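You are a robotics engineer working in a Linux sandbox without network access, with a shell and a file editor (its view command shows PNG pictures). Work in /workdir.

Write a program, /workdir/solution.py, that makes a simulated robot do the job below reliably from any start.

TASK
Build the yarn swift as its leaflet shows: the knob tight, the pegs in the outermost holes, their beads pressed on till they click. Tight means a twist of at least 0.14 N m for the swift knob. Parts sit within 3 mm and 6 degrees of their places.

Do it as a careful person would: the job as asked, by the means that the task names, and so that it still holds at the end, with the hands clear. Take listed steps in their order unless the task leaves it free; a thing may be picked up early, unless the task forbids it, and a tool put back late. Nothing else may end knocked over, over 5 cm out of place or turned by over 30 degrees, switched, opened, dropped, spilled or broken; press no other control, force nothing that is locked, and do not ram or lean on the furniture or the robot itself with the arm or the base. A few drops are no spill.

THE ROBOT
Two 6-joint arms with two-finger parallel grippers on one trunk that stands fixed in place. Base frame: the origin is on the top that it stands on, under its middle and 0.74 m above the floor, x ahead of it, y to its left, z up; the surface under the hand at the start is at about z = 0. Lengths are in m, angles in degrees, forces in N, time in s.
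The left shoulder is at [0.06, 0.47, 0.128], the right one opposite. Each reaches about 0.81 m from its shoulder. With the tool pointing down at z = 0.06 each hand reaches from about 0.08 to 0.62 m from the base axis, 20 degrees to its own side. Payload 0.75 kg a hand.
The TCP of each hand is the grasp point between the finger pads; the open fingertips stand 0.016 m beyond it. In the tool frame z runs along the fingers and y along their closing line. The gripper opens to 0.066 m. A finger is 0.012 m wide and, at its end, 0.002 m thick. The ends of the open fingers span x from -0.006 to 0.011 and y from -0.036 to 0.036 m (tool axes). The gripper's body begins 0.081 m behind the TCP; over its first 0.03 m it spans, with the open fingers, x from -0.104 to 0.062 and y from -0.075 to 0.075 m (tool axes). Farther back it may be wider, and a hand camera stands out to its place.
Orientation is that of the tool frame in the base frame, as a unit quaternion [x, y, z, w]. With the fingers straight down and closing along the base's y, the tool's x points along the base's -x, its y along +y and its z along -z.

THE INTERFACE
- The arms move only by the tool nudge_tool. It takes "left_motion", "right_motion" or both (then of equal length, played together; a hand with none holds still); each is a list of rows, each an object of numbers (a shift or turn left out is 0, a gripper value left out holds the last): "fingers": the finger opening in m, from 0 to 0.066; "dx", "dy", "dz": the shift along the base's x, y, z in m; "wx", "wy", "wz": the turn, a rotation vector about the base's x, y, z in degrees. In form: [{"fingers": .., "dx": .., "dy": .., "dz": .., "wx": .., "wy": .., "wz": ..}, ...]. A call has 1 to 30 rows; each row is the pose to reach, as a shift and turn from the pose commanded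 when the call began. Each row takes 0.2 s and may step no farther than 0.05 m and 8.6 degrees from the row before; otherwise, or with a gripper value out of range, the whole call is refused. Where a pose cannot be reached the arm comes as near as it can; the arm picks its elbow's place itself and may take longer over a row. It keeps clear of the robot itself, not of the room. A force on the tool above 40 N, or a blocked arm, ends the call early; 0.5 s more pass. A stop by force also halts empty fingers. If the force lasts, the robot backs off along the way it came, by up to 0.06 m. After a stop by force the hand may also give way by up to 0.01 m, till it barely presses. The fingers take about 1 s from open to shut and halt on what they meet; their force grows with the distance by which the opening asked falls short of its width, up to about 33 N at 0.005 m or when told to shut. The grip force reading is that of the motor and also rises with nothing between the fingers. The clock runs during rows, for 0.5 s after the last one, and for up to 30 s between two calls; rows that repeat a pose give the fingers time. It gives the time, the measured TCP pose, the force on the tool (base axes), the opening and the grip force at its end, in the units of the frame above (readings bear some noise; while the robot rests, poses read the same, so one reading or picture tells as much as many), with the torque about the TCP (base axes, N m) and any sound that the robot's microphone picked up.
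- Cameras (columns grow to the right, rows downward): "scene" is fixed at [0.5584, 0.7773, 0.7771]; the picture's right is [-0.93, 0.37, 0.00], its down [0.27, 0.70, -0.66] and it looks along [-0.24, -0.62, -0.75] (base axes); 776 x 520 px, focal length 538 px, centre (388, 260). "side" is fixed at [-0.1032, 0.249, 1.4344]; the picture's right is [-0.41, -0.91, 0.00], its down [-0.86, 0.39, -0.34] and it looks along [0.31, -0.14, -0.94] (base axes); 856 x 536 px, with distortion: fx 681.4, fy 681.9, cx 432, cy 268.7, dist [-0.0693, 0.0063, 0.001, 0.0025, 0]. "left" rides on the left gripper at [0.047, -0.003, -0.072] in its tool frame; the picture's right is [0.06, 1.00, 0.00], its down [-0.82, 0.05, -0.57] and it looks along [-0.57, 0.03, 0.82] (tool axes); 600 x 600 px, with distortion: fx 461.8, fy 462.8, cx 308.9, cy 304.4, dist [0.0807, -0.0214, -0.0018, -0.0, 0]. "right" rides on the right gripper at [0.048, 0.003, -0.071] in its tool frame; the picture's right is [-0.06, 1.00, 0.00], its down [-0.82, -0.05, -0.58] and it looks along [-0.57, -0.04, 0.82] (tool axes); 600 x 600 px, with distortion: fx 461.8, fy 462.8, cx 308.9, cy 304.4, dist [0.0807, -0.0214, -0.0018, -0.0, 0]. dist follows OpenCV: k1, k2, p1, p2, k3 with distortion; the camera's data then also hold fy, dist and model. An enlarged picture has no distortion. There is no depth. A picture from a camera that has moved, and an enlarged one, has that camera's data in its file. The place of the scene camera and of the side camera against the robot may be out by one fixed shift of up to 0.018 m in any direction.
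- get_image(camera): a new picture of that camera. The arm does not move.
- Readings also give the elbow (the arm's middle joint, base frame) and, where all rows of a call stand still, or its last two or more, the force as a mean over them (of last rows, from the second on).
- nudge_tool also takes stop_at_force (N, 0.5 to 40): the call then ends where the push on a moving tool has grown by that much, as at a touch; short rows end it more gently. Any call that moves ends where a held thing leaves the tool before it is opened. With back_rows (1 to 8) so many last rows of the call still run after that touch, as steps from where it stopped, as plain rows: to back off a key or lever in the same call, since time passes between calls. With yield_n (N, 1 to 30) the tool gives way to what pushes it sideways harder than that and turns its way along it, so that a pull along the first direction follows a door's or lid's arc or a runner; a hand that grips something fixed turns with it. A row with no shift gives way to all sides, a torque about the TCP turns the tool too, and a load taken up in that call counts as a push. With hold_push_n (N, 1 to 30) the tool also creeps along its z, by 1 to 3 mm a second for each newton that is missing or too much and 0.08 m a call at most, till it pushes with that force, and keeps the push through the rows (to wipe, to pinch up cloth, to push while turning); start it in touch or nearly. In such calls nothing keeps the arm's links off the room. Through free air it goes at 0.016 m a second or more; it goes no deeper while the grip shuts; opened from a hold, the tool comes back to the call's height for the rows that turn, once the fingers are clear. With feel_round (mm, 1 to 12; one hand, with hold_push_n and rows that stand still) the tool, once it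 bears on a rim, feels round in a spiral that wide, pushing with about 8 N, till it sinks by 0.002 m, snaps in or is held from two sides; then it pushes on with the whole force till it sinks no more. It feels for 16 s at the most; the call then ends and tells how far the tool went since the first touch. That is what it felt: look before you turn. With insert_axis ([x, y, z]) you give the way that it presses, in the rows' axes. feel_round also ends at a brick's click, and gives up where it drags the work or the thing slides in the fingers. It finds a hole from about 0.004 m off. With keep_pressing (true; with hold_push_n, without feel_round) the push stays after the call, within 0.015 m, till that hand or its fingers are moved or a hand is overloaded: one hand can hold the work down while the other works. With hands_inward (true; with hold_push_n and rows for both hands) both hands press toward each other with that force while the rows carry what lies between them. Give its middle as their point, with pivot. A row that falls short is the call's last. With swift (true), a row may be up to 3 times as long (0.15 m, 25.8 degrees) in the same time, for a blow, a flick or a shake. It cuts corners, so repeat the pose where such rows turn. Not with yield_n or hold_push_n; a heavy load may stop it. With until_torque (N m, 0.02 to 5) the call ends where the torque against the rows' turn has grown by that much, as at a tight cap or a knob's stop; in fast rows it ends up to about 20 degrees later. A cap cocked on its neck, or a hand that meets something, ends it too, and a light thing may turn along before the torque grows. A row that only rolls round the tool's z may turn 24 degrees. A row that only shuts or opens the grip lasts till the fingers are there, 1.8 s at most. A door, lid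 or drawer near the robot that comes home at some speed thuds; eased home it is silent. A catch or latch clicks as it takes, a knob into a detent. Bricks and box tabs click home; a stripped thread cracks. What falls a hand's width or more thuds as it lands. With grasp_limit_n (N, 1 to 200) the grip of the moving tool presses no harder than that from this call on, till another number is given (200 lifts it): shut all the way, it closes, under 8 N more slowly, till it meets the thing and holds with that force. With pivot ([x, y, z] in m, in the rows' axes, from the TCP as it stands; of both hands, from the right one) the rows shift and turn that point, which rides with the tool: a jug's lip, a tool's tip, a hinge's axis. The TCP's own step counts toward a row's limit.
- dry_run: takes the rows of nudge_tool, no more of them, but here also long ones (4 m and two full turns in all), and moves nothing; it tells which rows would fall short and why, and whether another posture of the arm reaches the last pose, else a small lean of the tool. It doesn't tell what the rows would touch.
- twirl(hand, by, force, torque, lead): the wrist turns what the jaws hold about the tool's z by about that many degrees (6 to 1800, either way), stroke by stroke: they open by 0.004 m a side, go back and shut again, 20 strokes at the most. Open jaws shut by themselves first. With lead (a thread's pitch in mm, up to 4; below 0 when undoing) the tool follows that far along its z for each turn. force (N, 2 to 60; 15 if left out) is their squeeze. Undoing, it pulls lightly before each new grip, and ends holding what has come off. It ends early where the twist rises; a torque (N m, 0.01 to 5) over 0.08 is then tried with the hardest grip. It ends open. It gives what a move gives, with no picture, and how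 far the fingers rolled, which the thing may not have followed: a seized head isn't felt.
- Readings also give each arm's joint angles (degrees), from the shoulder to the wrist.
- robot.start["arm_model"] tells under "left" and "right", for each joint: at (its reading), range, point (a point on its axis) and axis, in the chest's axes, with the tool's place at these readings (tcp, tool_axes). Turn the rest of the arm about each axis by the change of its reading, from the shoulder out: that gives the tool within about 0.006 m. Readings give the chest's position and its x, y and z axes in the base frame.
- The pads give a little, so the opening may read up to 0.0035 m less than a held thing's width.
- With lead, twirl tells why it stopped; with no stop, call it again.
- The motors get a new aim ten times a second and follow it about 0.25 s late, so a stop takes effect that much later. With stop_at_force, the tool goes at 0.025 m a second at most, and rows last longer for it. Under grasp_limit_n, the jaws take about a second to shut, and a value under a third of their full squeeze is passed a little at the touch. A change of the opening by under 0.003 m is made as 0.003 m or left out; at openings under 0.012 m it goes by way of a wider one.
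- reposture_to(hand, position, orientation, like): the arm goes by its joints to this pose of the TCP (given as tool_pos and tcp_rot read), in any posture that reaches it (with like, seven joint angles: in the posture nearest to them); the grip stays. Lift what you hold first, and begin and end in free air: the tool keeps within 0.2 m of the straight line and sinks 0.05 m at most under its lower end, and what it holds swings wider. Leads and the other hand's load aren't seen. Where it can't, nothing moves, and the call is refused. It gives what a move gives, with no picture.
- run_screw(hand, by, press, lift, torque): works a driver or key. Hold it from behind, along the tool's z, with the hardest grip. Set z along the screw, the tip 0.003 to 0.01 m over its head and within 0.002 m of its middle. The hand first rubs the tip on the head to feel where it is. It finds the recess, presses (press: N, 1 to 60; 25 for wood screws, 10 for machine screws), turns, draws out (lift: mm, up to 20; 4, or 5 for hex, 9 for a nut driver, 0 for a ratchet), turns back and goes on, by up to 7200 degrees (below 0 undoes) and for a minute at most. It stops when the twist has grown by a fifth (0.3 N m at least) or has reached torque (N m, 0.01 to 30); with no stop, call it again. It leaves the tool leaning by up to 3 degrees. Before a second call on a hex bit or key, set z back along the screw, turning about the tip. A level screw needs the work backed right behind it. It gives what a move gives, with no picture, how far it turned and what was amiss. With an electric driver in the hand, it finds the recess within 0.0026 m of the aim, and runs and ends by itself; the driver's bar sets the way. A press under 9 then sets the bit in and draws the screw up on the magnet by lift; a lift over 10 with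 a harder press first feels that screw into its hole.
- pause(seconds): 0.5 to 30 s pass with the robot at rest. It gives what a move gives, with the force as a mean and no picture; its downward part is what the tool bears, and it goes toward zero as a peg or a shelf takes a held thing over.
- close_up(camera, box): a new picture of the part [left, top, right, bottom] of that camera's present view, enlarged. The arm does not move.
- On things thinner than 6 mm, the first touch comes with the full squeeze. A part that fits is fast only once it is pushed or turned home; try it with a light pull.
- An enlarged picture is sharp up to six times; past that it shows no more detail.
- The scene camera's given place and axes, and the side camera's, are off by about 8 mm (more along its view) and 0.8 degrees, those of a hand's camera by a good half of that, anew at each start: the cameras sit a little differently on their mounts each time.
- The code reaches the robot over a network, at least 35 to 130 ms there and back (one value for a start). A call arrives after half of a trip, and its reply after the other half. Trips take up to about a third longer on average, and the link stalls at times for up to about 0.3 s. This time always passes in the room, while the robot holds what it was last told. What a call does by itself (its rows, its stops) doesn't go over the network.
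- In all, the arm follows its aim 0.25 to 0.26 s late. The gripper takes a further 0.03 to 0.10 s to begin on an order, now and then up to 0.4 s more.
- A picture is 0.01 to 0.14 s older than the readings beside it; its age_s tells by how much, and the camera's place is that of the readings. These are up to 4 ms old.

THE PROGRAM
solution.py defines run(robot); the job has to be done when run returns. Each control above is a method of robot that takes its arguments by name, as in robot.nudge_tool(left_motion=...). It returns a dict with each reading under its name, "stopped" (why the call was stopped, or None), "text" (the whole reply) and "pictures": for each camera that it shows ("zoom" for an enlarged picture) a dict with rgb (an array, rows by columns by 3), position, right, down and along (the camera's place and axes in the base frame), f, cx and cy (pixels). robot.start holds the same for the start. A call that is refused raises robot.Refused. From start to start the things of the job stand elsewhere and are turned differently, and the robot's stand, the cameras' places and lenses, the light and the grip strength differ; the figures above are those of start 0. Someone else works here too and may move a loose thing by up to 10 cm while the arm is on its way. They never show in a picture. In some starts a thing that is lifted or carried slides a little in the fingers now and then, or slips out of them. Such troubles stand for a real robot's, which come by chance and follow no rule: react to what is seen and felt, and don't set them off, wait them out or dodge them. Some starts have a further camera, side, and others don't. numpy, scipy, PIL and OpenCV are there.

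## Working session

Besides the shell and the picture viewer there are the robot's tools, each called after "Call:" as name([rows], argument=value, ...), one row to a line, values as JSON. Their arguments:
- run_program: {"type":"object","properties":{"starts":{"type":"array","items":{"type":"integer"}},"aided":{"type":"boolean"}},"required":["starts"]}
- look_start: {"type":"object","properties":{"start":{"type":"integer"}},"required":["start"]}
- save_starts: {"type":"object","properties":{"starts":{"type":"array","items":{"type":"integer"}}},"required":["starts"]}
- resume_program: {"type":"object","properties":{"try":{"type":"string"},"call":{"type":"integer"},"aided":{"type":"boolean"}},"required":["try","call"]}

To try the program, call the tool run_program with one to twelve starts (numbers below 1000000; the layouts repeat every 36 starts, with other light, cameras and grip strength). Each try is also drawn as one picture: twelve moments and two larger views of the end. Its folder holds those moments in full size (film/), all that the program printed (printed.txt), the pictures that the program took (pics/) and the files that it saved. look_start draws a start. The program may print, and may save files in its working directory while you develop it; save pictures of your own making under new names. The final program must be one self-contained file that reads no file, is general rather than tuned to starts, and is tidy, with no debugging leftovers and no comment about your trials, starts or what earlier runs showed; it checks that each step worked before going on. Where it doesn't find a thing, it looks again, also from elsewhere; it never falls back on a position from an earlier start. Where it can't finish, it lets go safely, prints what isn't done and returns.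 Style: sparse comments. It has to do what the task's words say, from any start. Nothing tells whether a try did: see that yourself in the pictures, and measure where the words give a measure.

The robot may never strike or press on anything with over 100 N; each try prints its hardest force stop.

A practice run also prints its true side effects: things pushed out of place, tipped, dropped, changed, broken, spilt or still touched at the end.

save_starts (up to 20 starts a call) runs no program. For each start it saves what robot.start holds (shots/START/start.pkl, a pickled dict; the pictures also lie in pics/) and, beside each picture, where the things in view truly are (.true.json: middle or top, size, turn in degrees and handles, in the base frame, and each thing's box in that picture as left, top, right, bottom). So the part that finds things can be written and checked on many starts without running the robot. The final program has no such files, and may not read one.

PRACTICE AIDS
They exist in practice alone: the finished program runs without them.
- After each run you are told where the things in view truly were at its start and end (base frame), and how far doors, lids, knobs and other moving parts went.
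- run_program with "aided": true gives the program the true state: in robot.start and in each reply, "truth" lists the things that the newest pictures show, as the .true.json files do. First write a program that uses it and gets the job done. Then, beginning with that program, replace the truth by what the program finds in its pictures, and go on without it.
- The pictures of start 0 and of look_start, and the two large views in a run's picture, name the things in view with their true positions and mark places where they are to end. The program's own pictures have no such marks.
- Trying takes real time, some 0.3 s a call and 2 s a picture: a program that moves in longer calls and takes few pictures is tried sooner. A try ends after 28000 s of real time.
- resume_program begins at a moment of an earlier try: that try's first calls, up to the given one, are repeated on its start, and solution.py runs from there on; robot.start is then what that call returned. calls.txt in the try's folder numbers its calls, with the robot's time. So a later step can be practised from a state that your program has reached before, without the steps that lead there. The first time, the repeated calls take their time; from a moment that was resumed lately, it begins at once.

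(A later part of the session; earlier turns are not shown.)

View /workdir/view/m.png

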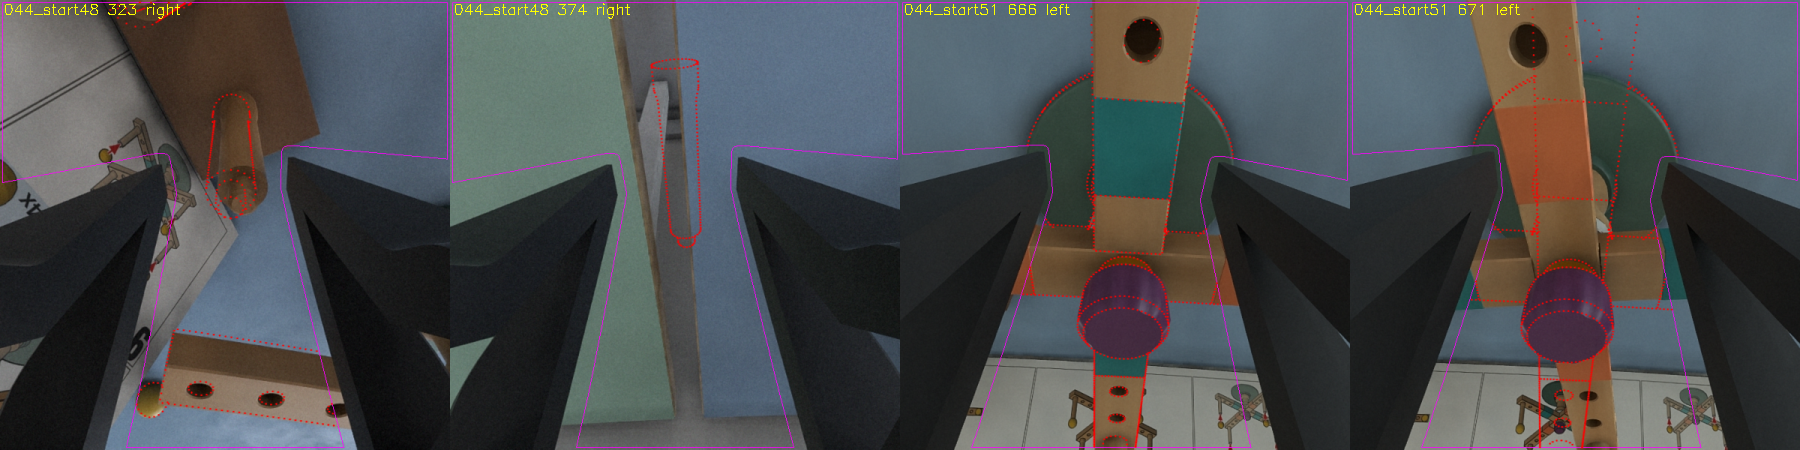

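```bash
cd /workdir && wc -l src/* && cat src/a_arm.py
```

```text
   427 src/a_arm.py
   222 src/b_shapes.py
   278 src/c_view.py
   235 src/d_find.py
   177 src/e_plan.py
  1026 src/f_job.py
  2365 total
"""Builds the yarn swift with two soft arms, guided by their hand cameras. Metres and degrees."""
from collections import namedtuple
from contextlib import suppress
from copy import copy
from functools import lru_cache, partial
from itertools import chain, combinations, product, takewhile

import cv2
import numpy as np
from scipy import ndimage
from scipy.optimize import least_squares
from scipy.spatial.distance import cdist
from scipy.spatial.transform import Rotation

UP = np.array([0., 0., 1.])
FLAT = np.array([1., 1., 0.])
OPEN = .066


class Failed(Exception):
    """A step did not work."""


def norm(v):
    return np.linalg.norm(v, axis=-1)


def unit(v):
    return v / np.maximum(norm(v), 1e-12)[..., None]


def wrap(angle, period=360):
    return (angle + period / 2) % period - period / 2


def heading(angle):
    return np.array([np.cos(np.radians(angle)), np.sin(np.radians(angle)), 0.])


def bearing(v):
    return np.degrees(np.arctan2(v[1], v[0]))


def rot_z(angle):
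    c, s, _ = heading(angle)
    return np.array([[c, -s, 0], [s, c, 0], [0, 0, 1]])


def rot_y(angle):
    c, s, _ = heading(angle)
    return np.array([[c, 0, s], [0, 1, 0], [-s, 0, c]])


def turn(vector):
    return cv2.Rodrigues(np.radians(np.asarray(vector, float)))[0]


def turn_of(R):
    return Rotation.from_matrix(R).as_rotvec(degrees=True)


def tilt_of(R):
    return np.degrees(np.arccos(np.clip(R[2, 2], -1, 1)))


def tilt_between(A, B):
    return np.degrees(np.arccos(np.clip((np.sum(A * B) - 1) / 2, -1, 1)))


def align(a, b):
    """The smallest rotation that takes the direction a to b."""
    return turn(unit(np.cross(a, b) + [1e-9, 0, 0]) * np.degrees(np.arccos(np.clip(a @ b, -1, 1))))


def segment_distance(X, a, b):
    t = np.clip(((X - a) * (b - a)).sum(-1) / np.maximum(norm(b - a) ** 2, 1e-12), 0, 1)
    return norm(X - a - t[..., None] * (b - a))


def ball_line(a, b, radius, count):
    return np.c_[np.linspace(a, b, count), np.full(count, radius)]


def ball_ring(middle, reach, radius):
    around = np.linspace(0, 360, int(5 * reach / radius), endpoint=False)
    return np.array([[*(middle + reach * heading(a)), radius] for a in around])


def tool_axes(azimuth, pitch=0.):
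    """Fingers down, closing across the azimuth; a negative pitch points them along it."""
    return rot_z(azimuth) @ rot_y(pitch) @ np.diag([-1., 1., -1.])


def camera_axes(picture):
    u, _, v = np.linalg.svd(np.array([picture['right'], picture['down'], picture['along']], float).T)
    return u @ v


@lru_cache
def hand_boxes(gap):
    """Lowest and highest corners of boxes around the hand, in tool axes."""
    z = np.array([16, 9, 1, -10, -26, -46, -70])
    grown, y = np.minimum((16 - z[1:]) / 58, 1), gap * 500
    boxes = [((-4 - 24 * g, side * y, low), (8 + 20 * g, side * (y + 2 + 25 * g), high))
             for g, low, high in zip(grown, z[1:], z) for side in (1, -1)]
    boxes += [((-25, -75, -98), (25, 75, -70)), ((25, -14, -95), (63, 14, -72)),
              ((-120, -25, -140), (0, 25, -90)), ((-42, -42, -230), (42, 42, -98))]
    return np.min(boxes, 1) / 1000, np.max(boxes, 1) / 1000


class Link:
    """The robot, with its newest readings and what it has heard."""

    def __init__(self, robot):
        self.robot, self.readings, self.sounds, self.adrift = robot, robot.start, '', {'left', 'right'}

    def call(self, name, **arguments):
        try:
            reply = getattr(self.robot, name)(**arguments)
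        except self.robot.Refused as refusal:
            raise Failed(f'{name} was refused: {refusal}')
        if reply.get('stopped'):
            self.adrift = {'left', 'right'}
        if 'left_tool_pos' in reply:
            self.readings = reply
        self.sounds += ' ' + str(reply.get('heard') or '')
        return reply


class Arm:
    UPPER, FORE, HAND = np.array([.0596, 0, .3]), .3, .1998
    LOW = np.array([-170, -90, 20, -165, 8, -170])
    HIGH = np.array([170, 68, 168, 165, 123, 170])
    FRICTION = np.array([.3, .55, .45, .2, .15, .33])
    # Spread of the errors: joint zeros, camera turn and shift, base shift and turn.
    ERRORS = np.r_[1.5, 1, 1, 4, 3, 4, [.4] * 3, [.004] * 3, [.006] * 3, [.5] * 3]

    def __init__(self, link, name):
        self.link, self.name = link, name
        start = link.readings
        model, picture = start['arm_model'][name], start['pictures'][name]
        self.shoulder = np.add(start['chest position'], model['point'][1])
        self.base = np.vstack([ball_ring(self.shoulder * FLAT + .05 * UP, .09, .03), [*self.shoulder, .055]])
        self.side = 1 if name == 'right' else -1
        p, R = np.array(self.read('tool_pos')), Rotation.from_quat(self.read('tcp_rot')).as_matrix()
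        self.mount = R.T @ (picture['position'] - p), R.T @ camera_axes(picture)
        self.errors, self.known = np.zeros(18), (None, None)
        self.command = self.joints()
        self.load = self.offset = self.load_axes = self.table_colour = None

    def read(self, key):
        return self.link.readings[f'{self.name}_{key}']

    def chain(self, q):
        """Nominal elbow, wrist, TCP and tool axes."""
        R = rot_z(q[0]) @ rot_y(q[1])
        elbow = self.shoulder + R @ self.UPPER
        R = R @ rot_y(q[2])
        wrist = elbow + R[:, 2] * self.FORE
        R = R @ rot_z(q[3]) @ rot_y(q[4]) @ rot_z(q[5])
        return elbow, wrist, wrist + R[:, 2] * self.HAND, R

    def unchain(self, p, R):
        w = p - R[:, 2] * self.HAND - self.shoulder
        upper, bend = norm(self.UPPER), np.arctan2(self.UPPER[0], self.UPPER[2])
        e = np.arccos(np.clip((w @ w - upper ** 2 - self.FORE ** 2) / (2 * upper * self.FORE), -1, 1))
        lift = np.arctan2(norm(w[:2]), w[2]) - np.arctan2(self.FORE * np.sin(e), upper + self.FORE * np.cos(e))
        q = np.degrees([np.arctan2(w[1], w[0]), lift - bend, e + bend])
        M = (rot_z(q[0]) @ rot_y(q[1] + q[2])).T @ R
        return np.r_[q, bearing(M[:, 2]), tilt_of(M), bearing(M[2] * [-1, 1, 1])]

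    def joints(self):
        """The joint readings, made finer by the reading of the tool's position."""
        if self.known[0] is not self.link.readings:
            q = np.delete(self.read('joint angles'), 2) * [self.side, 1, 1, self.side, 1, self.side]
            p = self.chain(q)[2]
            J = np.array([self.chain(q + d)[2] - p for d in np.eye(6) / 10]).T * 10
            self.known = self.link.readings, q + J.T @ np.linalg.solve(J @ J.T + 2e-6 * np.eye(3), self.read('tool_pos') - p)
        return self.known[1].copy()

    def pose(self, q=None, errors=None):
        """The true TCP and tool axes at these joint readings."""
        e = self.errors if errors is None else errors
        p, R = self.chain((self.joints() if q is None else q) + e[:6])[2:]
        B = turn(e[15:])
        return B @ (p - self.shoulder) + self.shoulder + e[12:15], B @ R

    def camera(self, q, errors=None):
        e = self.errors if errors is None else errors
        p, R = self.pose(q, e)
        return p + R @ (self.mount[0] + e[9:12]), R @ turn(e[6:9]) @ self.mount[1]

    def solve(self, p, R):
        e = self.errors
        B = turn(e[15:])
        return self.unchain(B.T @ (p - self.shoulder - e[12:15]) + self.shoulder, B.T @ R) - e[:6]

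    def slack(self, q):
        return min((q - self.LOW).min(), (self.HIGH - q).min())

    def point(self, offset, q=None):
        p, R = self.pose(q)
        return p + R @ offset

    def rates(self, offset):
        """How a point of the hand moves per degree of each joint."""
        q = self.joints()
        return np.array([self.point(offset, q + d) - self.point(offset, q - d) for d in np.eye(6) / 2]).T

    def sag(self, q):
        return np.array([0, 2 * norm((self.chain(q)[1] - self.shoulder)[:2]), .5, 0, 0, 0])

    def play(self, commands, fingers=None, **options):
        """Sends joint commands as rows; returns why the motion was stopped, if it was."""
        for first in range(0, len(commands), 30):
            p0, R0 = self.chain(self.command)[2:]
            rows = []
            for q in commands[first:first + 30]:
                p, R = self.chain(q)[2:]
                rows.append(dict(zip(('dx', 'dy', 'dz', 'wx', 'wy', 'wz'), np.r_[p - p0, turn_of(R @ R0.T)].tolist())))
                if fingers is not None:
                    rows[-1]['fingers'] = float(np.clip(fingers, 0, OPEN))
            stopped = self.link.call('nudge_tool', **{self.name + '_motion': rows}, **options)['stopped']
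            self.command = self.joints() if stopped else q.copy()
            if stopped:
                return stopped
        return None

    def run(self, commands, fingers=None):
        stopped = self.play(commands, fingers)
        if stopped:
            raise Failed(f'the {self.name} arm was stopped: {stopped}')

    def push(self, goal, rows):
        self.run(np.linspace(self.command, goal, max(rows, len(self.bridge(self.command, goal))) + 1)[1:])

    def grip(self, opening):
        self.play([self.command], opening)
        return self.gap()

    def sync(self):
        """Ties the commanded pose to the measured one; only in free air."""
        q = self.joints()
        q = q - self.sag(q)
        p, R = self.chain(q)[2:]
        try:
            self.link.call('reposture_to', hand=self.name, position=p.tolist(),
                           orientation=Rotation.from_matrix(R).as_quat().tolist())
        except Failed:
            return
        self.command = q
        self.link.adrift.discard(self.name)

    def line(self, q, p, R=None):
        """Joints along the straight way from the joints q to a pose."""
        p0, R0 = self.pose(q)
        w = turn_of(R @ R0.T) if R is not None else np.zeros(3)
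        n = int(max(norm(p - p0) / .012, norm(w) / 4)) + 1
        way = [self.solve(p0 + (p - p0) * t, turn(w * t) @ R0) for t in np.arange(1, n + 1) / n]
        return [q] + [np.clip(s, self.LOW - 2, self.HIGH + 2) for s in way]

    def follow(self, legs, speed=.035, fingers=None):
        """Runs through legs of joint waypoints, leading each joint by its friction and sag."""
        rows = [legs[0][0]]
        for leg in legs:
            leg = np.array(leg)
            poses = [self.chain(q)[2:] for q in leg]
            steps = [max(norm(b[0] - a[0]) / speed, tilt_between(a[1], b[1]) / 7, abs(d).max() / 7, 1e-6)
                     for a, b, d in zip(poses, poses[1:], np.diff(leg, axis=0))]
            gone = np.r_[0, np.cumsum(steps)]
            n = int(gone[-1] + 1.7)
            marks = np.minimum(np.arange(1, n + 1) / (n - .7), 1) * gone[-1]
            rows += list(np.array([np.interp(marks, gone, joint) for joint in leg.T]).T)
        lead = self.command + self.sag(rows[0]) - rows[0]
        commands = [self.command]
        for a, b in zip(rows, rows[1:]):
            lead = np.clip(lead + 4 * (b - a), -self.FRICTION, self.FRICTION)
            commands += self.bridge(commands[-1], b + lead - self.sag(b))
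        self.run(commands[1:], fingers)

    def bridge(self, a, b):
        """Rows from one command to the next within the limits of a step."""
        (p0, R0), (p1, R1) = self.chain(a)[2:], self.chain(b)[2:]
        n = int(max(norm(p1 - p0) / .046, tilt_between(R0, R1) / 8.2)) + 1
        return list(np.linspace(a, b, n + 1)[1:])

    def move(self, p, R=None, speed=.012, fingers=None):
        self.follow([self.line(self.joints(), np.asarray(p, float), R)], speed, fingers)

    def reach(self, offset, X, R, tolerance, mask=1):
        """Brings a point of the hand to X, aiming beyond it by what it fell short."""
        p = self.pose()[0]
        for _ in range(3):
            miss = (X - self.point(offset)) * mask
            if norm(miss) > tolerance:
                p = p + miss
                self.move(p, R, .008)

    def rise(self, height, speed=.02):
        self.move(self.pose()[0] + height * UP, speed=speed)

    def back_off(self, distance):
        self.move(self.point(-distance * UP))

    def nudge(self, offset, shift, rows=2):
        """Shifts a point of the hand a little, by the three joints that do so most finely."""
        q, step = self.joints(), np.zeros(6)
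        step[[1, 3, 4]] = np.linalg.solve(self.rates(offset)[:, [1, 3, 4]], shift)
        self.push(q - self.sag(q) + (abs(step) > .08) * (.9 * step + self.FRICTION * np.sign(step)), rows)

    def settle(self, offset, X, tolerance=.0007, in_height=.0012, tries=4):
        for _ in range(tries):
            miss = X - self.point(offset)
            miss[2] *= abs(miss[2]) > in_height
            if norm(miss) < tolerance:
                return
            self.nudge(offset, miss)
        if self.point(offset)[2] > X[2] + in_height:
            # Something is in the way below: take the weight off it.
            self.nudge(offset, .0005 * UP)

    def press(self, depth, rows=3):
        """Leans on what lies below, as hard as if to sink by that depth."""
        q, goal = self.joints(), self.command.copy()
        step = depth / -self.rates(np.zeros(3))[2, 1]
        goal[1] = q[1] + step + self.FRICTION[1] * np.sign(step) - self.sag(q)[1]
        self.push(goal, rows)

    def relax(self):
        self.push(self.joints() - self.sag(self.joints()), 2)

    def rub(self, offset, X, tries):
        """Slides a point of the load over a rim towards X, pressing lightly; tells whether it dropped in."""
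        drag, last = .0015, None
        for k in range(tries):
            q, P, rates = self.joints(), self.point(offset), self.rates(offset)
            if P[2] < X[2] - .002:
                break
            miss, touching = (X - P)[:2], P[2] < X[2] + .002
            if last is not None:
                went = (P - last[0])[:2] @ last[1] / (last[1] @ last[1])
                drag = np.clip(drag + .001 * (went < .4) - .0007 * (went > 1.6), .0005, .005)
            if touching and norm(miss) < .0007:
                miss = .001 * heading(137 * k)[:2]
            last = (P, miss) if touching else None
            lean = np.linalg.solve(rates[:2, 3:5], miss * (1 + drag / norm(miss) if touching else .5))
            goal = self.command.copy()
            goal[3:5] = lean + (q[3:5] + self.FRICTION[3:5] * np.clip(lean / .15, -1, 1) if touching else goal[3:5])
            goal[1] = q[1] + (X[2] - P[2] - .0035) / rates[2, 1] + self.FRICTION[1] - self.sag(q)[1]
            self.push(goal, 5)
        return self.point(offset)[2] < X[2] - .002

    def peck(self, offset, X):
        """Lets a point of the load down through X with a few newtons at most; tells whether it sank in."""
        stalls, P = 0, self.point(offset)
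        for _ in range(8):
            if stalls == 2 or P[2] < X[2] - .0045:
                break
            self.nudge(offset, (X - P) * FLAT * (P[2] > X[2]) - .0035 * UP)
            last, P = P, self.point(offset)
            trace('peck', miss=P - X)
            stalls += P[2] > max(last[2] - .0019, X[2] - .003)
        return P[2] < X[2] - .003

    def roll(self, angle, step=22, **options):
        """Turns about the tool's z, clockwise from above; returns why it was stopped, if it was."""
        return self.play(np.linspace(self.command, self.command + np.eye(6)[5] * angle, int(abs(angle) / step) + 2)[1:], **options)

    def take(self, part):
        p, R = self.pose()
        self.load, self.offset, self.load_axes = part, (part.p - p) @ R, R.T @ part.R

    def carry(self):
        if self.load:
            p, R = self.pose()
            self.load.p, self.load.R = p + R @ self.offset, R @ self.load_axes

    def middle(self):
        """The middle of the load, in tool axes."""
        return self.offset + self.load_axes[:, 2] * self.load.shape.height / 2

    def load_balls(self):
        balls = self.load.shape.balls()
        return np.c_[balls[:, :3] @ self.load_axes.T + self.offset, balls[:, 3]]

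    def lowest(self, q):
        """The height of the fingertips, or of the load if that is lower."""
        p, R = self.pose(q)
        balls = np.vstack([[0, 0, .016, 0], self.load_balls() if self.load else np.zeros((0, 4))])
        return p[2] + (balls[:, :3] @ R[2] - balls[:, 3]).min()

    def gap(self):
        return round(self.read('finger_gap'), 3)

    def holds(self):
        return self.load is not None and .004 < self.gap() < self.load.hold.width + .012

    def slid(self):
        """How far the load has slid from between the pads."""
        hold = self.load.hold
        return norm((self.offset + self.load_axes[:, 2] * hold.height - hold.bite * UP)[self.load.is_bar:])

    def balls(self):
        """The arm with its load, as an obstacle."""
        q = self.joints()
        (p, R), (elbow, wrist) = self.pose(), self.chain(q + self.errors[:6])[:2]
        P = np.vstack([np.stack(np.meshgrid(*[np.linspace(a, b, int((b - a) / .025) + 2) for a, b in zip(*box)]), -1).reshape(-1, 3)
                       for box in zip(*hand_boxes(self.gap()))])
        self.carry()
        return np.vstack([np.c_[P @ R.T + p, np.full(len(P), .005)], self.base, ball_line(elbow, wrist, .04, 8),
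                          ball_line(self.shoulder, elbow, .045, 8), self.load.balls() if self.load else np.zeros((0, 4))])

    def clearance(self, q, gap, balls, loaded=False):
        """How near the arm would come to the balls, to the table or to itself."""
        (p, R), (low, high) = self.pose(q), hand_boxes(gap)
        elbow, wrist, p0, R0 = self.chain(q)
        room = (segment_distance(balls[:, :3], *self.chain(q + self.errors[:6])[:2]) - balls[:, 3]).min() - .04
        above = p[2] + np.minimum(low * R[2], high * R[2])[-4:].sum(1).min()
        own = np.vstack([self.base, ball_line(self.shoulder, elbow, .04, 8), ball_line(elbow, .7 * wrist + .3 * elbow, .015, 8)])
        balls = balls[norm(balls[:, :3] - p + .06 * R[:, 2]) < .25]
        P = np.vstack([(balls[:, :3] - p) @ R, (own[:, :3] - p0) @ R0])
        distance = norm(np.maximum(np.maximum(low - P[:, None], P[:, None] - high), 0)).min(1)
        if loaded:
            held = self.load_balls()
            distance = np.minimum(distance, (cdist(P, held[:, :3]) - held[:, 3]).min(1))
        distance -= np.r_[balls[:, 3], own[:, 3]]
        return min(room, above, distance[:-8].min(), 5 * distance[-8:].min())
```

```bash
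cd /workdir && sed -n 1,520p src/f_job.py
```

```text
SPINDLE_TOP, SPINDLE_STEP, TENON, PIN = .1177, .106, .011, .008
SWEEP, GRIP_ON_ARM, PLAY = .165, .06, 2.7
MEETING = np.array([.27, 0, .3])
# How far above their seats some parts are let go.
LET_GO = {'column': .013, 'orange arm': .0105, 'knob': .0076}


def on_top(peg):
    return Part('bead', peg.world((peg.shape.height - PIN) * UP), peg.R)


class Job(Scene):
    # Bearing from the shoulder, distance, height and pitch of the hand for the views over the table.
    OVERVIEWS = (10, .16, .3, 0), (68, .16, .3, 0), (86, .28, .3, -8), (55, .27, .32, -15), (22, .3, .3, -8)
    FOOT_VIEWS = (-60, -10, .3), (0, -35, .36), (60, -20, .26), (110, 10, .3), (0, 5, .26)

    def __init__(self, robot):
        self.link = Link(robot)
        super().__init__([Arm(self.link, 'right'), Arm(self.link, 'left')])
        self.foot, self.pegs, self.beads, self.clicked = None, {}, {}, set()

    def find(self, kind, parts=None):
        return [part for part in (self.loose if parts is None else parts) if part.kind == kind]

    def cross(self):
        return [part for part in self.swift if part.is_bar or part.kind in ('peg', 'bead')]

    def look(self, arm, screened=True):
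        other = self.other(arm)
        p, R = other.pose()
        screens = [np.array(np.meshgrid(*zip(*box))).reshape(3, -1).T @ R.T + p for box in zip(*hand_boxes(other.gap()))]
        arm.carry()
        return View(arm, self.link.call('get_image', camera=arm.name)['pictures'][arm.name], screens if screened else ())

    def look_at(self, arm, X, *wishes):
        self.travel(arm, self.viewpoint(arm, X, *wishes), OPEN)
        return self.look(arm)

    def overviews(self, arm, turned=0):
        views = []
        for angle, distance, height, pitch in self.OVERVIEWS:
            angle = (angle + turned) * arm.side
            p = arm.shoulder * FLAT + distance * heading(angle) + height * UP
            self.travel(arm, arm.solve(p, tool_axes(angle, pitch)), OPEN)
            views.append(self.look(arm))
        return views

    def survey(self):
        """Calibrates both arms on the foot, then maps the table and finds the parts."""
        views, sightings, waiting = [], [], []
        for turned, arm in product((0, -20, 15), self.arms):
            if turned and not waiting:
                break
            views += self.overviews(arm, turned)
            sightings += [(view, spot_foot(view)) for view in views[-len(self.OVERVIEWS):]]
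            waiting += [] if turned else [arm]
            while waiting and any(foot for _, foot in sightings):
                arm = waiting.pop()
                for wishes in self.FOOT_VIEWS:
                    middle = np.median([foot.p for _, foot in sightings if foot], axis=0) * FLAT
                    views.append(self.look_at(arm, middle, *wishes))
                    sightings.append((views[-1], spot_foot(views[-1])))
        if waiting:
            raise Failed('the foot was not found')
        self.foot = calibrate_roughly(self.arms, [(view, foot) for view, foot in sightings if foot])
        calibrate(self.arms, views, [self.foot], (5, 3, 2))
        self.table = Table(views)
        self.swift, self.loose = [self.foot], detect(views, KIT, self.table, [self.foot])
        calibrate(self.arms, views, self.swift + self.loose, (4, 3, 2, 2))
        self.fixed = np.vstack([self.POLE, self.table.balls(self.swift + self.loose)])
        for arm in self.arms:
            arm.table_colour = np.median([view.table for view in views if view.arm is arm], axis=0)
        for kind, count in KIT.items():
            for _ in range(count - len(self.find(kind))):
                missing = Part(kind, np.mean([part.p for part in self.find(kind) or self.swift], axis=0))
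                self.search(missing)
                self.loose.append(missing)

    def confirm(self, view, part):
        """Whether the view shows the part about where it was; updates its place."""
        others, guesses = [other for other in self.loose + self.swift if other is not part], [copy(part)]
        if part.kind == 'peg' and not part.fallen():
            scores = [fit([view], guesses, [.002, .002, 0, 0, 0, 0], others, reaches=(9, 6, 4, 3, 2)) - .2]
        else:
            relocate([view], guesses, .009, others)
            if part.kind == 'peg':
                guesses.append(end_for_end(guesses[0]))
            scores = [merit([view], guess, others) - .03 * k for k, guess in enumerate(guesses)]
        best = guesses[np.argmax(scores)]
        trace('confirm', best, score=max(scores), both=np.array(scores) / 1000)
        if max(scores) >= .3:
            part.p, part.R = best.p, best.R
        return max(scores) >= .3

    def lookouts(self, X):
        arms = [arm for arm in self.arms if arm is not self.helper and arm.load is None]
        return sorted(arms, key=lambda arm: abs(norm((arm.shoulder - X) * FLAT) - .3))

    def vantages(self, spot):
        """Ever more views: of a spot from three sides, of the whole table, and of each part of it."""
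        arms = self.lookouts(spot)
        for aside, pitch in (0, 0), (70, -20), (-70, -20):
            yield [self.look_at(arms[0], spot, aside, pitch, .38)]
        for arm in arms:
            yield self.overviews(arm)
        for x in .3, .1, .5:
            spots = np.array([(x, y, 0) for y in (-.3, -.1, .1, .3)])
            yield [self.look_at(self.lookouts(X)[0], X, aside, -10, .38) for X in spots for aside in (-75, 75)]

    def search(self, part):
        """Finds a part that is not where it was, standing or fallen."""
        known, views = [other for other in self.loose + self.swift if other is not part], []
        for more in self.vantages(part.middle() * FLAT + .03 * UP):
            views = (views + more)[-8:]
            if part.lost and len(views) < 3:
                continue
            places = detect(views, {part.kind: 1}, self.table, known, True)
            if part.lost:
                places += places_aloft(views, part.kind, self.table, known)
            found = max(places, key=lambda place: place.score, default=None)
            trace('found', found, scores=np.array([place.score for place in places]) / 10)
            if found and found.score > .4:
                if found.kind == 'peg' and found.fallen():
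                    found = max(found, end_for_end(found), key=lambda guess: merit(views, guess, known))
                part.unsure |= part.kind in ('bead', 'knob') and (part.lost or part.fallen() or found.fallen())
                part.p, part.R, part.shape, part.hold, part.lost = found.p, found.R, found.shape, found.hold, False
                return
        raise Failed(f'the {part.kind} was not found')

    def examine(self, part):
        """Looks all round a bead or the knob for its bore, to learn which way up it lies."""
        arm, spot = self.lookouts(part.p)[0], part.middle()
        views = [self.look_at(arm, spot, aside, -20, .18) for aside in (-110, 0, 110)]
        bore = find_bore(views, part, [other for other in self.loose + self.swift if other is not part])
        part.unsure = bore is None
        part.face(UP if part.unsure else -bore)

    def show(self, arm):
        """Shows the held bead to the other hand's camera, to learn how it has rolled."""
        bead, other = arm.load, self.other(arm)
        R, S = tool_axes(90 * arm.side, -70), tool_axes(90 * other.side, -70)
        self.travel(arm, arm.solve(MEETING - R @ arm.middle(), R))
        self.travel(other, other.solve(MEETING - S @ (other.mount[0] + .2 * SIGHT), S), OPEN)
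        self.check_load(self.look(arm))
        view = self.look(other, False)
        bore = find_bore([view], likeliest([view], [bead], grid(.024, .002, view.R.T[:2]), 1)[0], [])
        bead.unsure = bore is None
        if bore is not None:
            arm.take(bead.face(-bore))
        trace('load', bead, arm=arm, unsure=bead.unsure, lean=180 - tilt_of(arm.load_axes))
        self.park(other)
        self.park(arm)

    def hand_over(self, giver):
        """Passes a bar that lay the wrong way up to the other hand, which takes it from its top side."""
        bar, taker, hold = giver.load, self.other(giver), HOLDS[giver.load.kind]
        ways = [tool_axes(90 * taker.side, -90) @ rot_z(roll) @ tool_axes(0) @ giver.load_axes.T for roll in (90, -90)]
        R = max(ways, key=lambda R: giver.slack(giver.solve(MEETING - R @ giver.offset, R)) - 50 * R[2, 2])
        self.travel(giver, giver.solve(MEETING - R @ giver.offset, R))
        self.check_load(self.look(giver))
        pads, seen = np.array([.002, 0, hold.bite]), copy(bar)
        S = min(tool_axes(0), tool_axes(180), key=lambda S: abs(taker.solve(MEETING, bar.R @ S)[5]))

        def pose(back):
            return seen.world((hold.height + back) * UP) - seen.R @ S @ pads, seen.R @ S

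        self.travel(taker, taker.solve(*pose(.1)), .056)
        for back in .07, .04:
            taker.move(*pose(back))
            view = self.look(taker, False)
            seen, = likeliest([view], [seen], grid(back / 4, .003, seen.R.T), 1)
            met = fit([view], [seen], [.004, .004, .004, 2, 2, 2], (), seen.middle(), reaches=(14, 9, 6, 4, 3, 2))
            trace('confirm', seen, met=met, d=seen.p - bar.p, turned=tilt_between(seen.R, bar.R))
        if met > .4:
            taker.move(*pose(0))
            taker.reach(pads, seen.world(hold.height * UP), seen.R @ S, .002)
            trace('over', seen, arm=taker, miss=taker.point(pads) - seen.world(hold.height * UP))
        if met <= .4 or abs(taker.grip(0) - hold.width) > .005:
            taker.grip(.056)
            taker.back_off(.08)
            raise Failed(f'the {bar.kind} was not handed over')
        bar.p, bar.R, bar.hold, giver.load = seen.p, seen.R, hold, None
        taker.take(bar)
        giver.grip(.056)
        giver.back_off(.07)
        self.park(giver)
        self.check_load(self.look(taker))
        return taker

    def pick(self, part, make_plan):
        """Takes a part as planned; one that has fallen over or lies awkwardly is first set down anew."""
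        for _ in range(7):
            plan = self.grab(part, make_plan)
            arm, upright = plan.arm, plan.arm.load_axes[2, 2] < -.5
            if plan.direct or part.kind == 'peg' and upright and arm in self.builders(part, self.foot.p):
                return arm
            arm.rise(.03)
            if part.is_bar and not upright:
                return self.hand_over(arm)
            self.put_down(arm)
        raise Failed(f'the {part.kind} does not stand up')

    def plan_grab(self, part, make_plan):
        """The plan asked for, else any grip; where there is none, with less room and with the cross turned."""
        for cramped in range(4):
            part.cramped = cramped
            if cramped == 2:
                self.uncover(part)
            plan = not part.fallen() and make_plan() or not self.on_spindle(part) and self.plan_turn(part, self.lookouts(part.p))
            if plan and (plan.cost < 25 or cramped == 3):
                return plan
        raise Failed(f'the {part.kind} is out of reach')

    def grab(self, part, make_plan):
        """Grips a part, and plans anew whenever it turns out to lie elsewhere; returns the plan."""
        for tries in range(5):
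            if part.unsure:
                self.examine(part)
            plan = self.plan_grab(part, make_plan)
            arm, planned = plan.arm, copy(part)
            self.travel(arm, arm.solve(plan.p + hover(plan.R) * UP, plan.R), opening_for(part))
            if not self.confirm(self.look(arm), part):
                part.lost = tries > 1 and part is not self.foot
                self.search(part)
            elif norm(part.p - planned.p) < .005:
                break
        else:
            raise Failed(f'the {part.kind} keeps moving')
        R = part.R @ planned.R.T @ plan.R
        pads = plan.offset + plan.R.T @ planned.R[:, 2] * part.hold.height
        X = part.world(UP * part.hold.height)
        arm.move(X + .004 * UP - R @ pads, R)
        arm.settle(pads, X, .001)
        trace('over', part, arm=arm, miss=arm.point(pads) - X, plan=plan)
        if norm(arm.point(pads) - X) > .006:
            raise Failed(f'the hand does not get down to the {part.kind}')
        if not -.006 < arm.grip(0) - part.hold.width < .002:
            raise Failed(f'the {part.kind} was not gripped')
        arm.take(part)
        part.cramped = 0
        if part is not self.foot:
            self.check_load(self.look(arm), True)
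        return plan

    def measure_load(self, view, fresh=False):
        """Measures how the load lies in the fingers now; tells whether it was seen."""
        arm, part = view.arm, view.arm.load
        if not arm.holds():
            raise Failed(f'the {part.kind} has slipped out')
        was, met = arm.middle(), fit_load(view, part)
        trace('load', part, arm=arm, met=met, moved=(part.middle() - arm.point(was)) @ arm.pose()[1])
        if met < .7 * part.shape.plain:
            arm.carry()
            return False
        arm.take(part)
        # A bead that has slid may have rolled too.
        part.unsure |= part.kind == 'bead' and not fresh and (abs(arm.middle() - was) > [.003, .003, .0013]).any()
        return True

    def check_load(self, view, fresh=False):
        if not self.measure_load(view, fresh):
            raise Failed(f'the {view.arm.load.kind} is not seen in the fingers')

    def release(self, arm, rise):
        part = arm.load
        arm.grip(min(part.hold.width + .014, OPEN))
        arm.load = None
        arm.rise(rise)

    def upright(self, arm, axis=UP):
        """Tool axes, near the present ones, that set the load along an axis."""
        R = arm.pose()[1]
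        return align(R @ arm.load_axes[:, 2], axis) @ R

    def put_down(self, arm, *spots):
        """Sets the load on the table, as upright as the hand can turn it."""
        part, leaning = arm.load, tilt_of(tool_axes(0) @ arm.load_axes)
        tilts = {'bead': [0, *range(30, 181, 15)], 'peg': [90]}.get(part.kind, [0, 90, 180])
        choices = ((self.resting(arm, spot, tilt), spot, tilt) for tilt in tilts if abs(tilt - leaning) < 56
                   for spot in chain(spots, self.spots_for(part, self.foot.p, [arm])))
        placing, spot, tilt = next((choice for choice in choices if choice[0].cost < 8), (NOWHERE, None, None))
        if placing is NOWHERE:
            raise Failed(f'no room to put the {part.kind} down')
        self.travel(arm, arm.solve(placing.p + .03 * UP, placing.R))
        self.measure_load(self.look(arm))
        goal = copy(part).lay(spot, bearing(part.R[:, 2]), tilt)
        R = self.upright(arm, goal.R[:, 2])
        X = spot + UP * max(goal.middle()[2], tips_below(arm.middle(), R) + .001)
        arm.move(X + .003 * UP - R @ arm.middle(), R)
        arm.settle(arm.middle(), X - .001 * UP, .003)
        arm.carry()
        trace('put', part, arm=arm, tilt=tilt, cost=placing.cost, miss=part.middle() - X, pitch=180 - tilt_of(R))
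        part.lay(part.middle(), bearing(part.R[:, 2]), tilt)
        part.unsure |= part.kind == 'bead' and leaning > 25
        self.release(arm, hover(R))
        if not self.confirm(self.look(arm), part):
            self.search(part)

    def choose_site(self):
        """Where the foot should stand: in reach of both hands, with room for the cross to turn."""
        start, sites = self.foot.p, self.foot.p + grid(.26, .01)
        small = [part for part in self.loose if not part.is_bar and part.kind != 'peg']
        first_peg = min(self.find('peg'), key=lambda peg: norm(peg.p - start))
        balls = self.obstacles(without=[first_peg, *small, *self.swift])
        balls = balls[norm(balls[:, :2] - start[:2]) < .5]
        low, high = balls[balls[:, 2] < .03], balls[abs(balls[:, 2] - .1) < .025 + balls[:, 3]]

        def way(X):
            return segment_distance(X * FLAT, start, sites[:, None])

        sliding = (way(low[:, :3]) - low[:, 3]).min(1) - .065
        turning = (cdist(sites[:, :2], high[:, :2]) - high[:, 3]).min(1) - SWEEP
        reach = {arm: norm((sites - arm.shoulder) * FLAT) for arm in self.arms}
        bars = np.mean([part.p for part in self.loose if part.is_bar], axis=0)
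        helper = min(self.arms, key=lambda arm: norm(arm.shoulder - bars))
        cost = (2 * norm(sites - start) + .3 * (norm(sites - start) > 0)
                + 1000 * np.maximum(min(sliding[len(sites) // 2], .012) - sliding, 0)
                + 300 * np.maximum(.014 - turning, 0) + 15 * np.maximum(.04 - turning, 0)
                + 200 * np.maximum(reach[helper] - .535, 0) + 200 * np.maximum(reach[self.other(helper)] - .61, 0)
                + 10 * np.maximum(np.maximum(*reach.values()) - .52, 0) + .5 * (np.maximum(*reach.values()) > .54)
                + .3 * (way(np.array([part.p for part in small])) < .095).sum(1)
                + .45 * (norm(sites - first_peg.p * FLAT) < SWEEP + .02))
        return sites[cost.argmin()]

    def builders(self, part, site):
        """The arms that may mount a part; pegs and beads need the other one to steady the cross."""
        near = [arm for arm in self.arms if norm((arm.shoulder - site) * FLAT) < .552]
        return near if part.kind == 'knob' else self.arms if part.kind in SEATS else [self.other(arm) for arm in near]

    def plan_mount(self, part, site, balls):
        if part.kind not in SEATS:
            return self.plan(part, balls, None, self.builders(part, site))
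        return self.plan(part, balls, site + SPINDLE_TOP * UP, self.builders(part, site),
                         (0, .022, SEATS[part.kind] - SPINDLE_TOP), [0] if part.kind == 'knob' else PITCHES)

    def handy(self, part, site, stand_in=None):
        """Whether a part is out of the foot's way and can be taken when its turn comes."""
        if norm(site - self.foot.p) > .005 and segment_distance(part.p, self.foot.p, site) < .075 + part.shape.radius:
            return False
        levels = {'column': [], 'ring': [], 'bead': np.arange(.09, .19, .016)}.get(part.kind, [.09])
        if len(levels) and norm(part.p - site) < SWEEP:
            return False
        if part.fallen():
            return False
        gone = [other for other in self.loose if list(KIT).index(other.kind) < list(KIT).index(part.kind)]
        balls = np.vstack([self.obstacles(without=[part, stand_in, *gone, *self.swift]), Part('foot', site).balls(),
                           *[ball_ring(site + z * UP, SWEEP - .005, .012) for z in levels]])
        plan = self.plan_mount(part, site, balls)
        return plan is not None and plan.cost < (4 if stand_in else 9)

    def free_spots(self, part, site):
        """Bare places on the table, off the foot's way, with the roomy ones near the part first."""
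        cells = self.table.cells[::4, ::4].reshape(-1, 3)
        cells = cells[self.table.at(self.table.room, cells) > .07]
        balls = self.obstacles(without=[part])
        balls = balls[balls[:, 2] < .1]
        room = (cdist(cells[:, :2], balls[:, :2]) - balls[:, 3]).min(1)
        reach = np.min([abs(norm((cells - arm.shoulder) * FLAT) - .35) for arm in self.builders(part, site)], axis=0)
        roomy = SWEEP if part.is_bar else .07 + .06 * part.fallen()
        cost = norm(cells - part.p) + 3 * np.maximum(reach - .12, 0) + 6 * np.maximum(roomy - room, 0)
        free = (room > .04) & (segment_distance(cells, self.foot.p, site) > .11)
        return cells[free][np.argsort(cost[free])]

    def spots_for(self, part, site, arms):
        """Handy spots to which one of these arms can bring a part, then those where the other hand can take over."""
        def within(arms, spot):
            return any(norm((spot - arm.shoulder) * FLAT) < (.55 if part.kind == 'knob' else .66) for arm in arms)

        def can_bring(spot):
            return arms[0].load is part or part.fallen() or self.plan(part, balls, spot, arms)

        balls, taker = self.obstacles(without=[part]), [self.other(arms[0])]
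        spots = [spot for spot in self.free_spots(part, site) if within(arms, spot)]
        outer = [spot for spot in spots if norm(spot - site) > SWEEP + .06 and within(self.builders(part, site), spot)]
        for spot in outer[:40]:
            if self.handy(Part(part.kind, spot, rot_z(bearing(part.R[:, 0]))), site, part) and can_bring(spot):
                yield spot
        for spot in [spot for spot in spots if len(arms) == 1 and within(taker, spot)][:40]:
            if can_bring(spot) and self.plan(Part(part.kind, spot), balls, None, taker):
                yield spot

    def clear_away(self, part, site):
        def plan(target, arms):
            return self.plan(part, self.obstacles(without=[part]), target, arms)

        reaching = [arm for arm in self.arms if part.fallen() or plan(None, [arm])]
        spot = next(self.spots_for(part, site, reaching), None) if reaching else None
        if spot is None:
            raise Failed(f'the {part.kind} cannot be cleared away')
        trace('away', part, spot=spot)
        arm = self.pick(part, lambda: plan(spot, self.arms))
        arm.rise(.02)
        self.put_down(arm, spot)

    def slide_foot(self, site):
        foot, was = self.foot, self.foot.p.copy()
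        arm = self.pick(foot, lambda: self.plan(foot, self.obstacles(without=[foot]), site, rises=(0, .04, .09)))
        if norm(foot.p - was) < .01:
            arm.reach(arm.offset, site, arm.pose()[1], .004, FLAT)
            arm.relax()
            arm.carry()
            foot.p, foot.R = foot.p * FLAT, np.eye(3)
        self.release(arm, .095)
        if not self.confirm(self.look_at(arm, foot.p), foot):
            self.search(foot)

    def make_room(self):
        """Clears the place where the swift is to stand, and slides the foot there."""
        site = self.choose_site()
        for _ in range(14):
            trace('site', self.foot, site=site)
            movable = [part for part in self.loose if not part.is_bar and part.kind != 'peg']
            awkward = next((part for part in movable if not self.handy(part, site)), None)
            if awkward:
                self.clear_away(awkward, site)
            elif norm(site - self.foot.p) > .005:
                self.slide_foot(site)
                site = self.choose_site()
                site = site if norm(site - self.foot.p) > .015 else self.foot.p
            else:
                return

    def hub(self):
        return self.foot.p + (SEATS['teal arm'] + Bar.height / 2) * UP

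    def cross_yaw(self):
        return bearing(self.find('teal arm', self.swift)[0].R[:, 0])

    def spin(self, parts, angle):
        for part in parts:
            part.shift(self.hub(), np.r_[0, 0, 0, 0, 0, angle])

    def track(self, view, shift=0, swing=0):
        """Updates where the swift stands and how its cross is turned and tipped; tells how well it fits."""
        cross, others = self.cross(), self.loose + self.swift
        post = [part for part in self.swift if part not in cross]
        if shift:
            relocate([view], post, shift, others)
        met = fit([view], post, [.0015, .0015, 0, 0, 0, 0], others)
        if cross:
            bars, was = [part for part in cross if part.is_bar], copy(cross[0])
            back = self.hub() - was.world(Bar.height / 2 * UP)
            for bar in bars:
                bar.p = bar.p + back
            angles, scores = np.arange(-swing, swing + .1, 1.5), []
            for angle in angles:
                self.spin(bars, angle)
                scores.append(sum(view.match(bar, np.zeros((1, 3)))[0] for bar in bars) - abs(angle) / 1000)
                self.spin(bars, -angle)
            self.spin(bars, angles[np.argmax(scores)])
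            met = fit([view], bars, [.0005, .0005, .0004, 1.5, 1.5, 2], others, self.hub(), reaches=(12, 8, 5, 3, 2))
            excess = unit(np.cross(bars[0].R[:, 2], UP)) * max(tilt_of(bars[0].R) - PLAY - .5, 0)
            for bar in bars:
                bar.shift(self.hub(), np.r_[0, 0, 0, excess])
            for part in cross[len(bars):]:
                part.p, part.R = bars[0].world(was.local(part.p)), bars[0].R @ was.R.T @ part.R
        trace('track', self.foot, met=met, cross=cross)
        return met

    def sight(self, arm, needed=.5):
        """Measures the load and the swift in one picture."""
        view = self.look(arm)
        self.check_load(view)
        if self.track(view, 0, 3) < needed and self.track(view, .012, 12) < needed:
            raise Failed('the swift is not where it was')
        return view

    def aim(self, arm, place, depth):
        """Brings the load just over the mouth that lies depth above its place; returns that mouth and the tool axes."""
        X, R = place.world(depth * UP), self.upright(arm, place.R[:, 2])
        if place.kind == 'orange arm':
            R = rot_z(wrap(bearing(place.R[:, 0]) - bearing(R @ arm.load_axes[:, 0]), 180)) @ R
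        arm.move(X + .006 * UP - R @ arm.offset, R, .007)
        arm.settle(arm.offset, X + .004 * UP, .0006, .002)
        trace('aim', arm.load, arm=arm, miss=arm.point(arm.offset) - X, X=X)
        return X, R

    def insert(self, arm, seat, depth, short, tries):
        """Feels the load into a mouth that lies depth above its seat, then slides it to that short of the seat."""
        load = arm.load
        for _ in range(4):
            self.sight(arm)
            if load.kind != 'peg' and (arm.slid() > .012 or tilt_of(load.R) > 14):
                break
            X, R = self.aim(arm, seat(), depth)
            entered = arm.rub(arm.offset, X, tries)
            trace('in' if entered else 'out', load, arm=arm, miss=arm.point(arm.offset) - X, x=R[:2, 0] / 100)
            if entered:
                self.lower(arm, seat().world(short * UP), R, tries)
                self.sight(arm, .25)
                miss = seat().local(load.p) - short * UP
                trace('down', load, miss=miss)
                if max(norm(miss[:2]), miss[2]) < .0035:
                    return seat()
            arm.move(X + .026 * UP - R @ arm.offset, R, .007)
        load.unsure = load.kind == 'knob'
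        raise Failed(f'the {load.kind} would not go on')

    def perch(self, arm, end):
        """Lets a bead down over its pin, without the rubbing that would roll it in the fingers."""
        bead = arm.load
        # The picture is least sure along the tool's x.
        for aside in 0, .001, -.001, 0, .0005, -.0005:
            tip = self.tip(end, self.sight(arm))
            if bead.unsure:
                break
            X, R = self.aim(arm, tip.moved(aside * arm.pose()[1][:, 0]), PIN)
            entered = arm.peck(arm.offset, X)
            trace('in' if entered else 'out', bead, arm=arm, miss=arm.point(arm.offset) - X, x=R[:2, 0] / 100)
            if entered:
                self.lower(arm, tip.world(.002 * UP), R, 0)
                self.check_load(self.look(arm))
                trace('down', bead, miss=tip.local(bead.p))
                if tip.local(bead.p)[2] < .005 and not bead.unsure:
                    return tip
            arm.move(X + .026 * UP - R @ arm.offset, R, .007)
        bead.unsure = True
        raise Failed('the bead would not go on')
```

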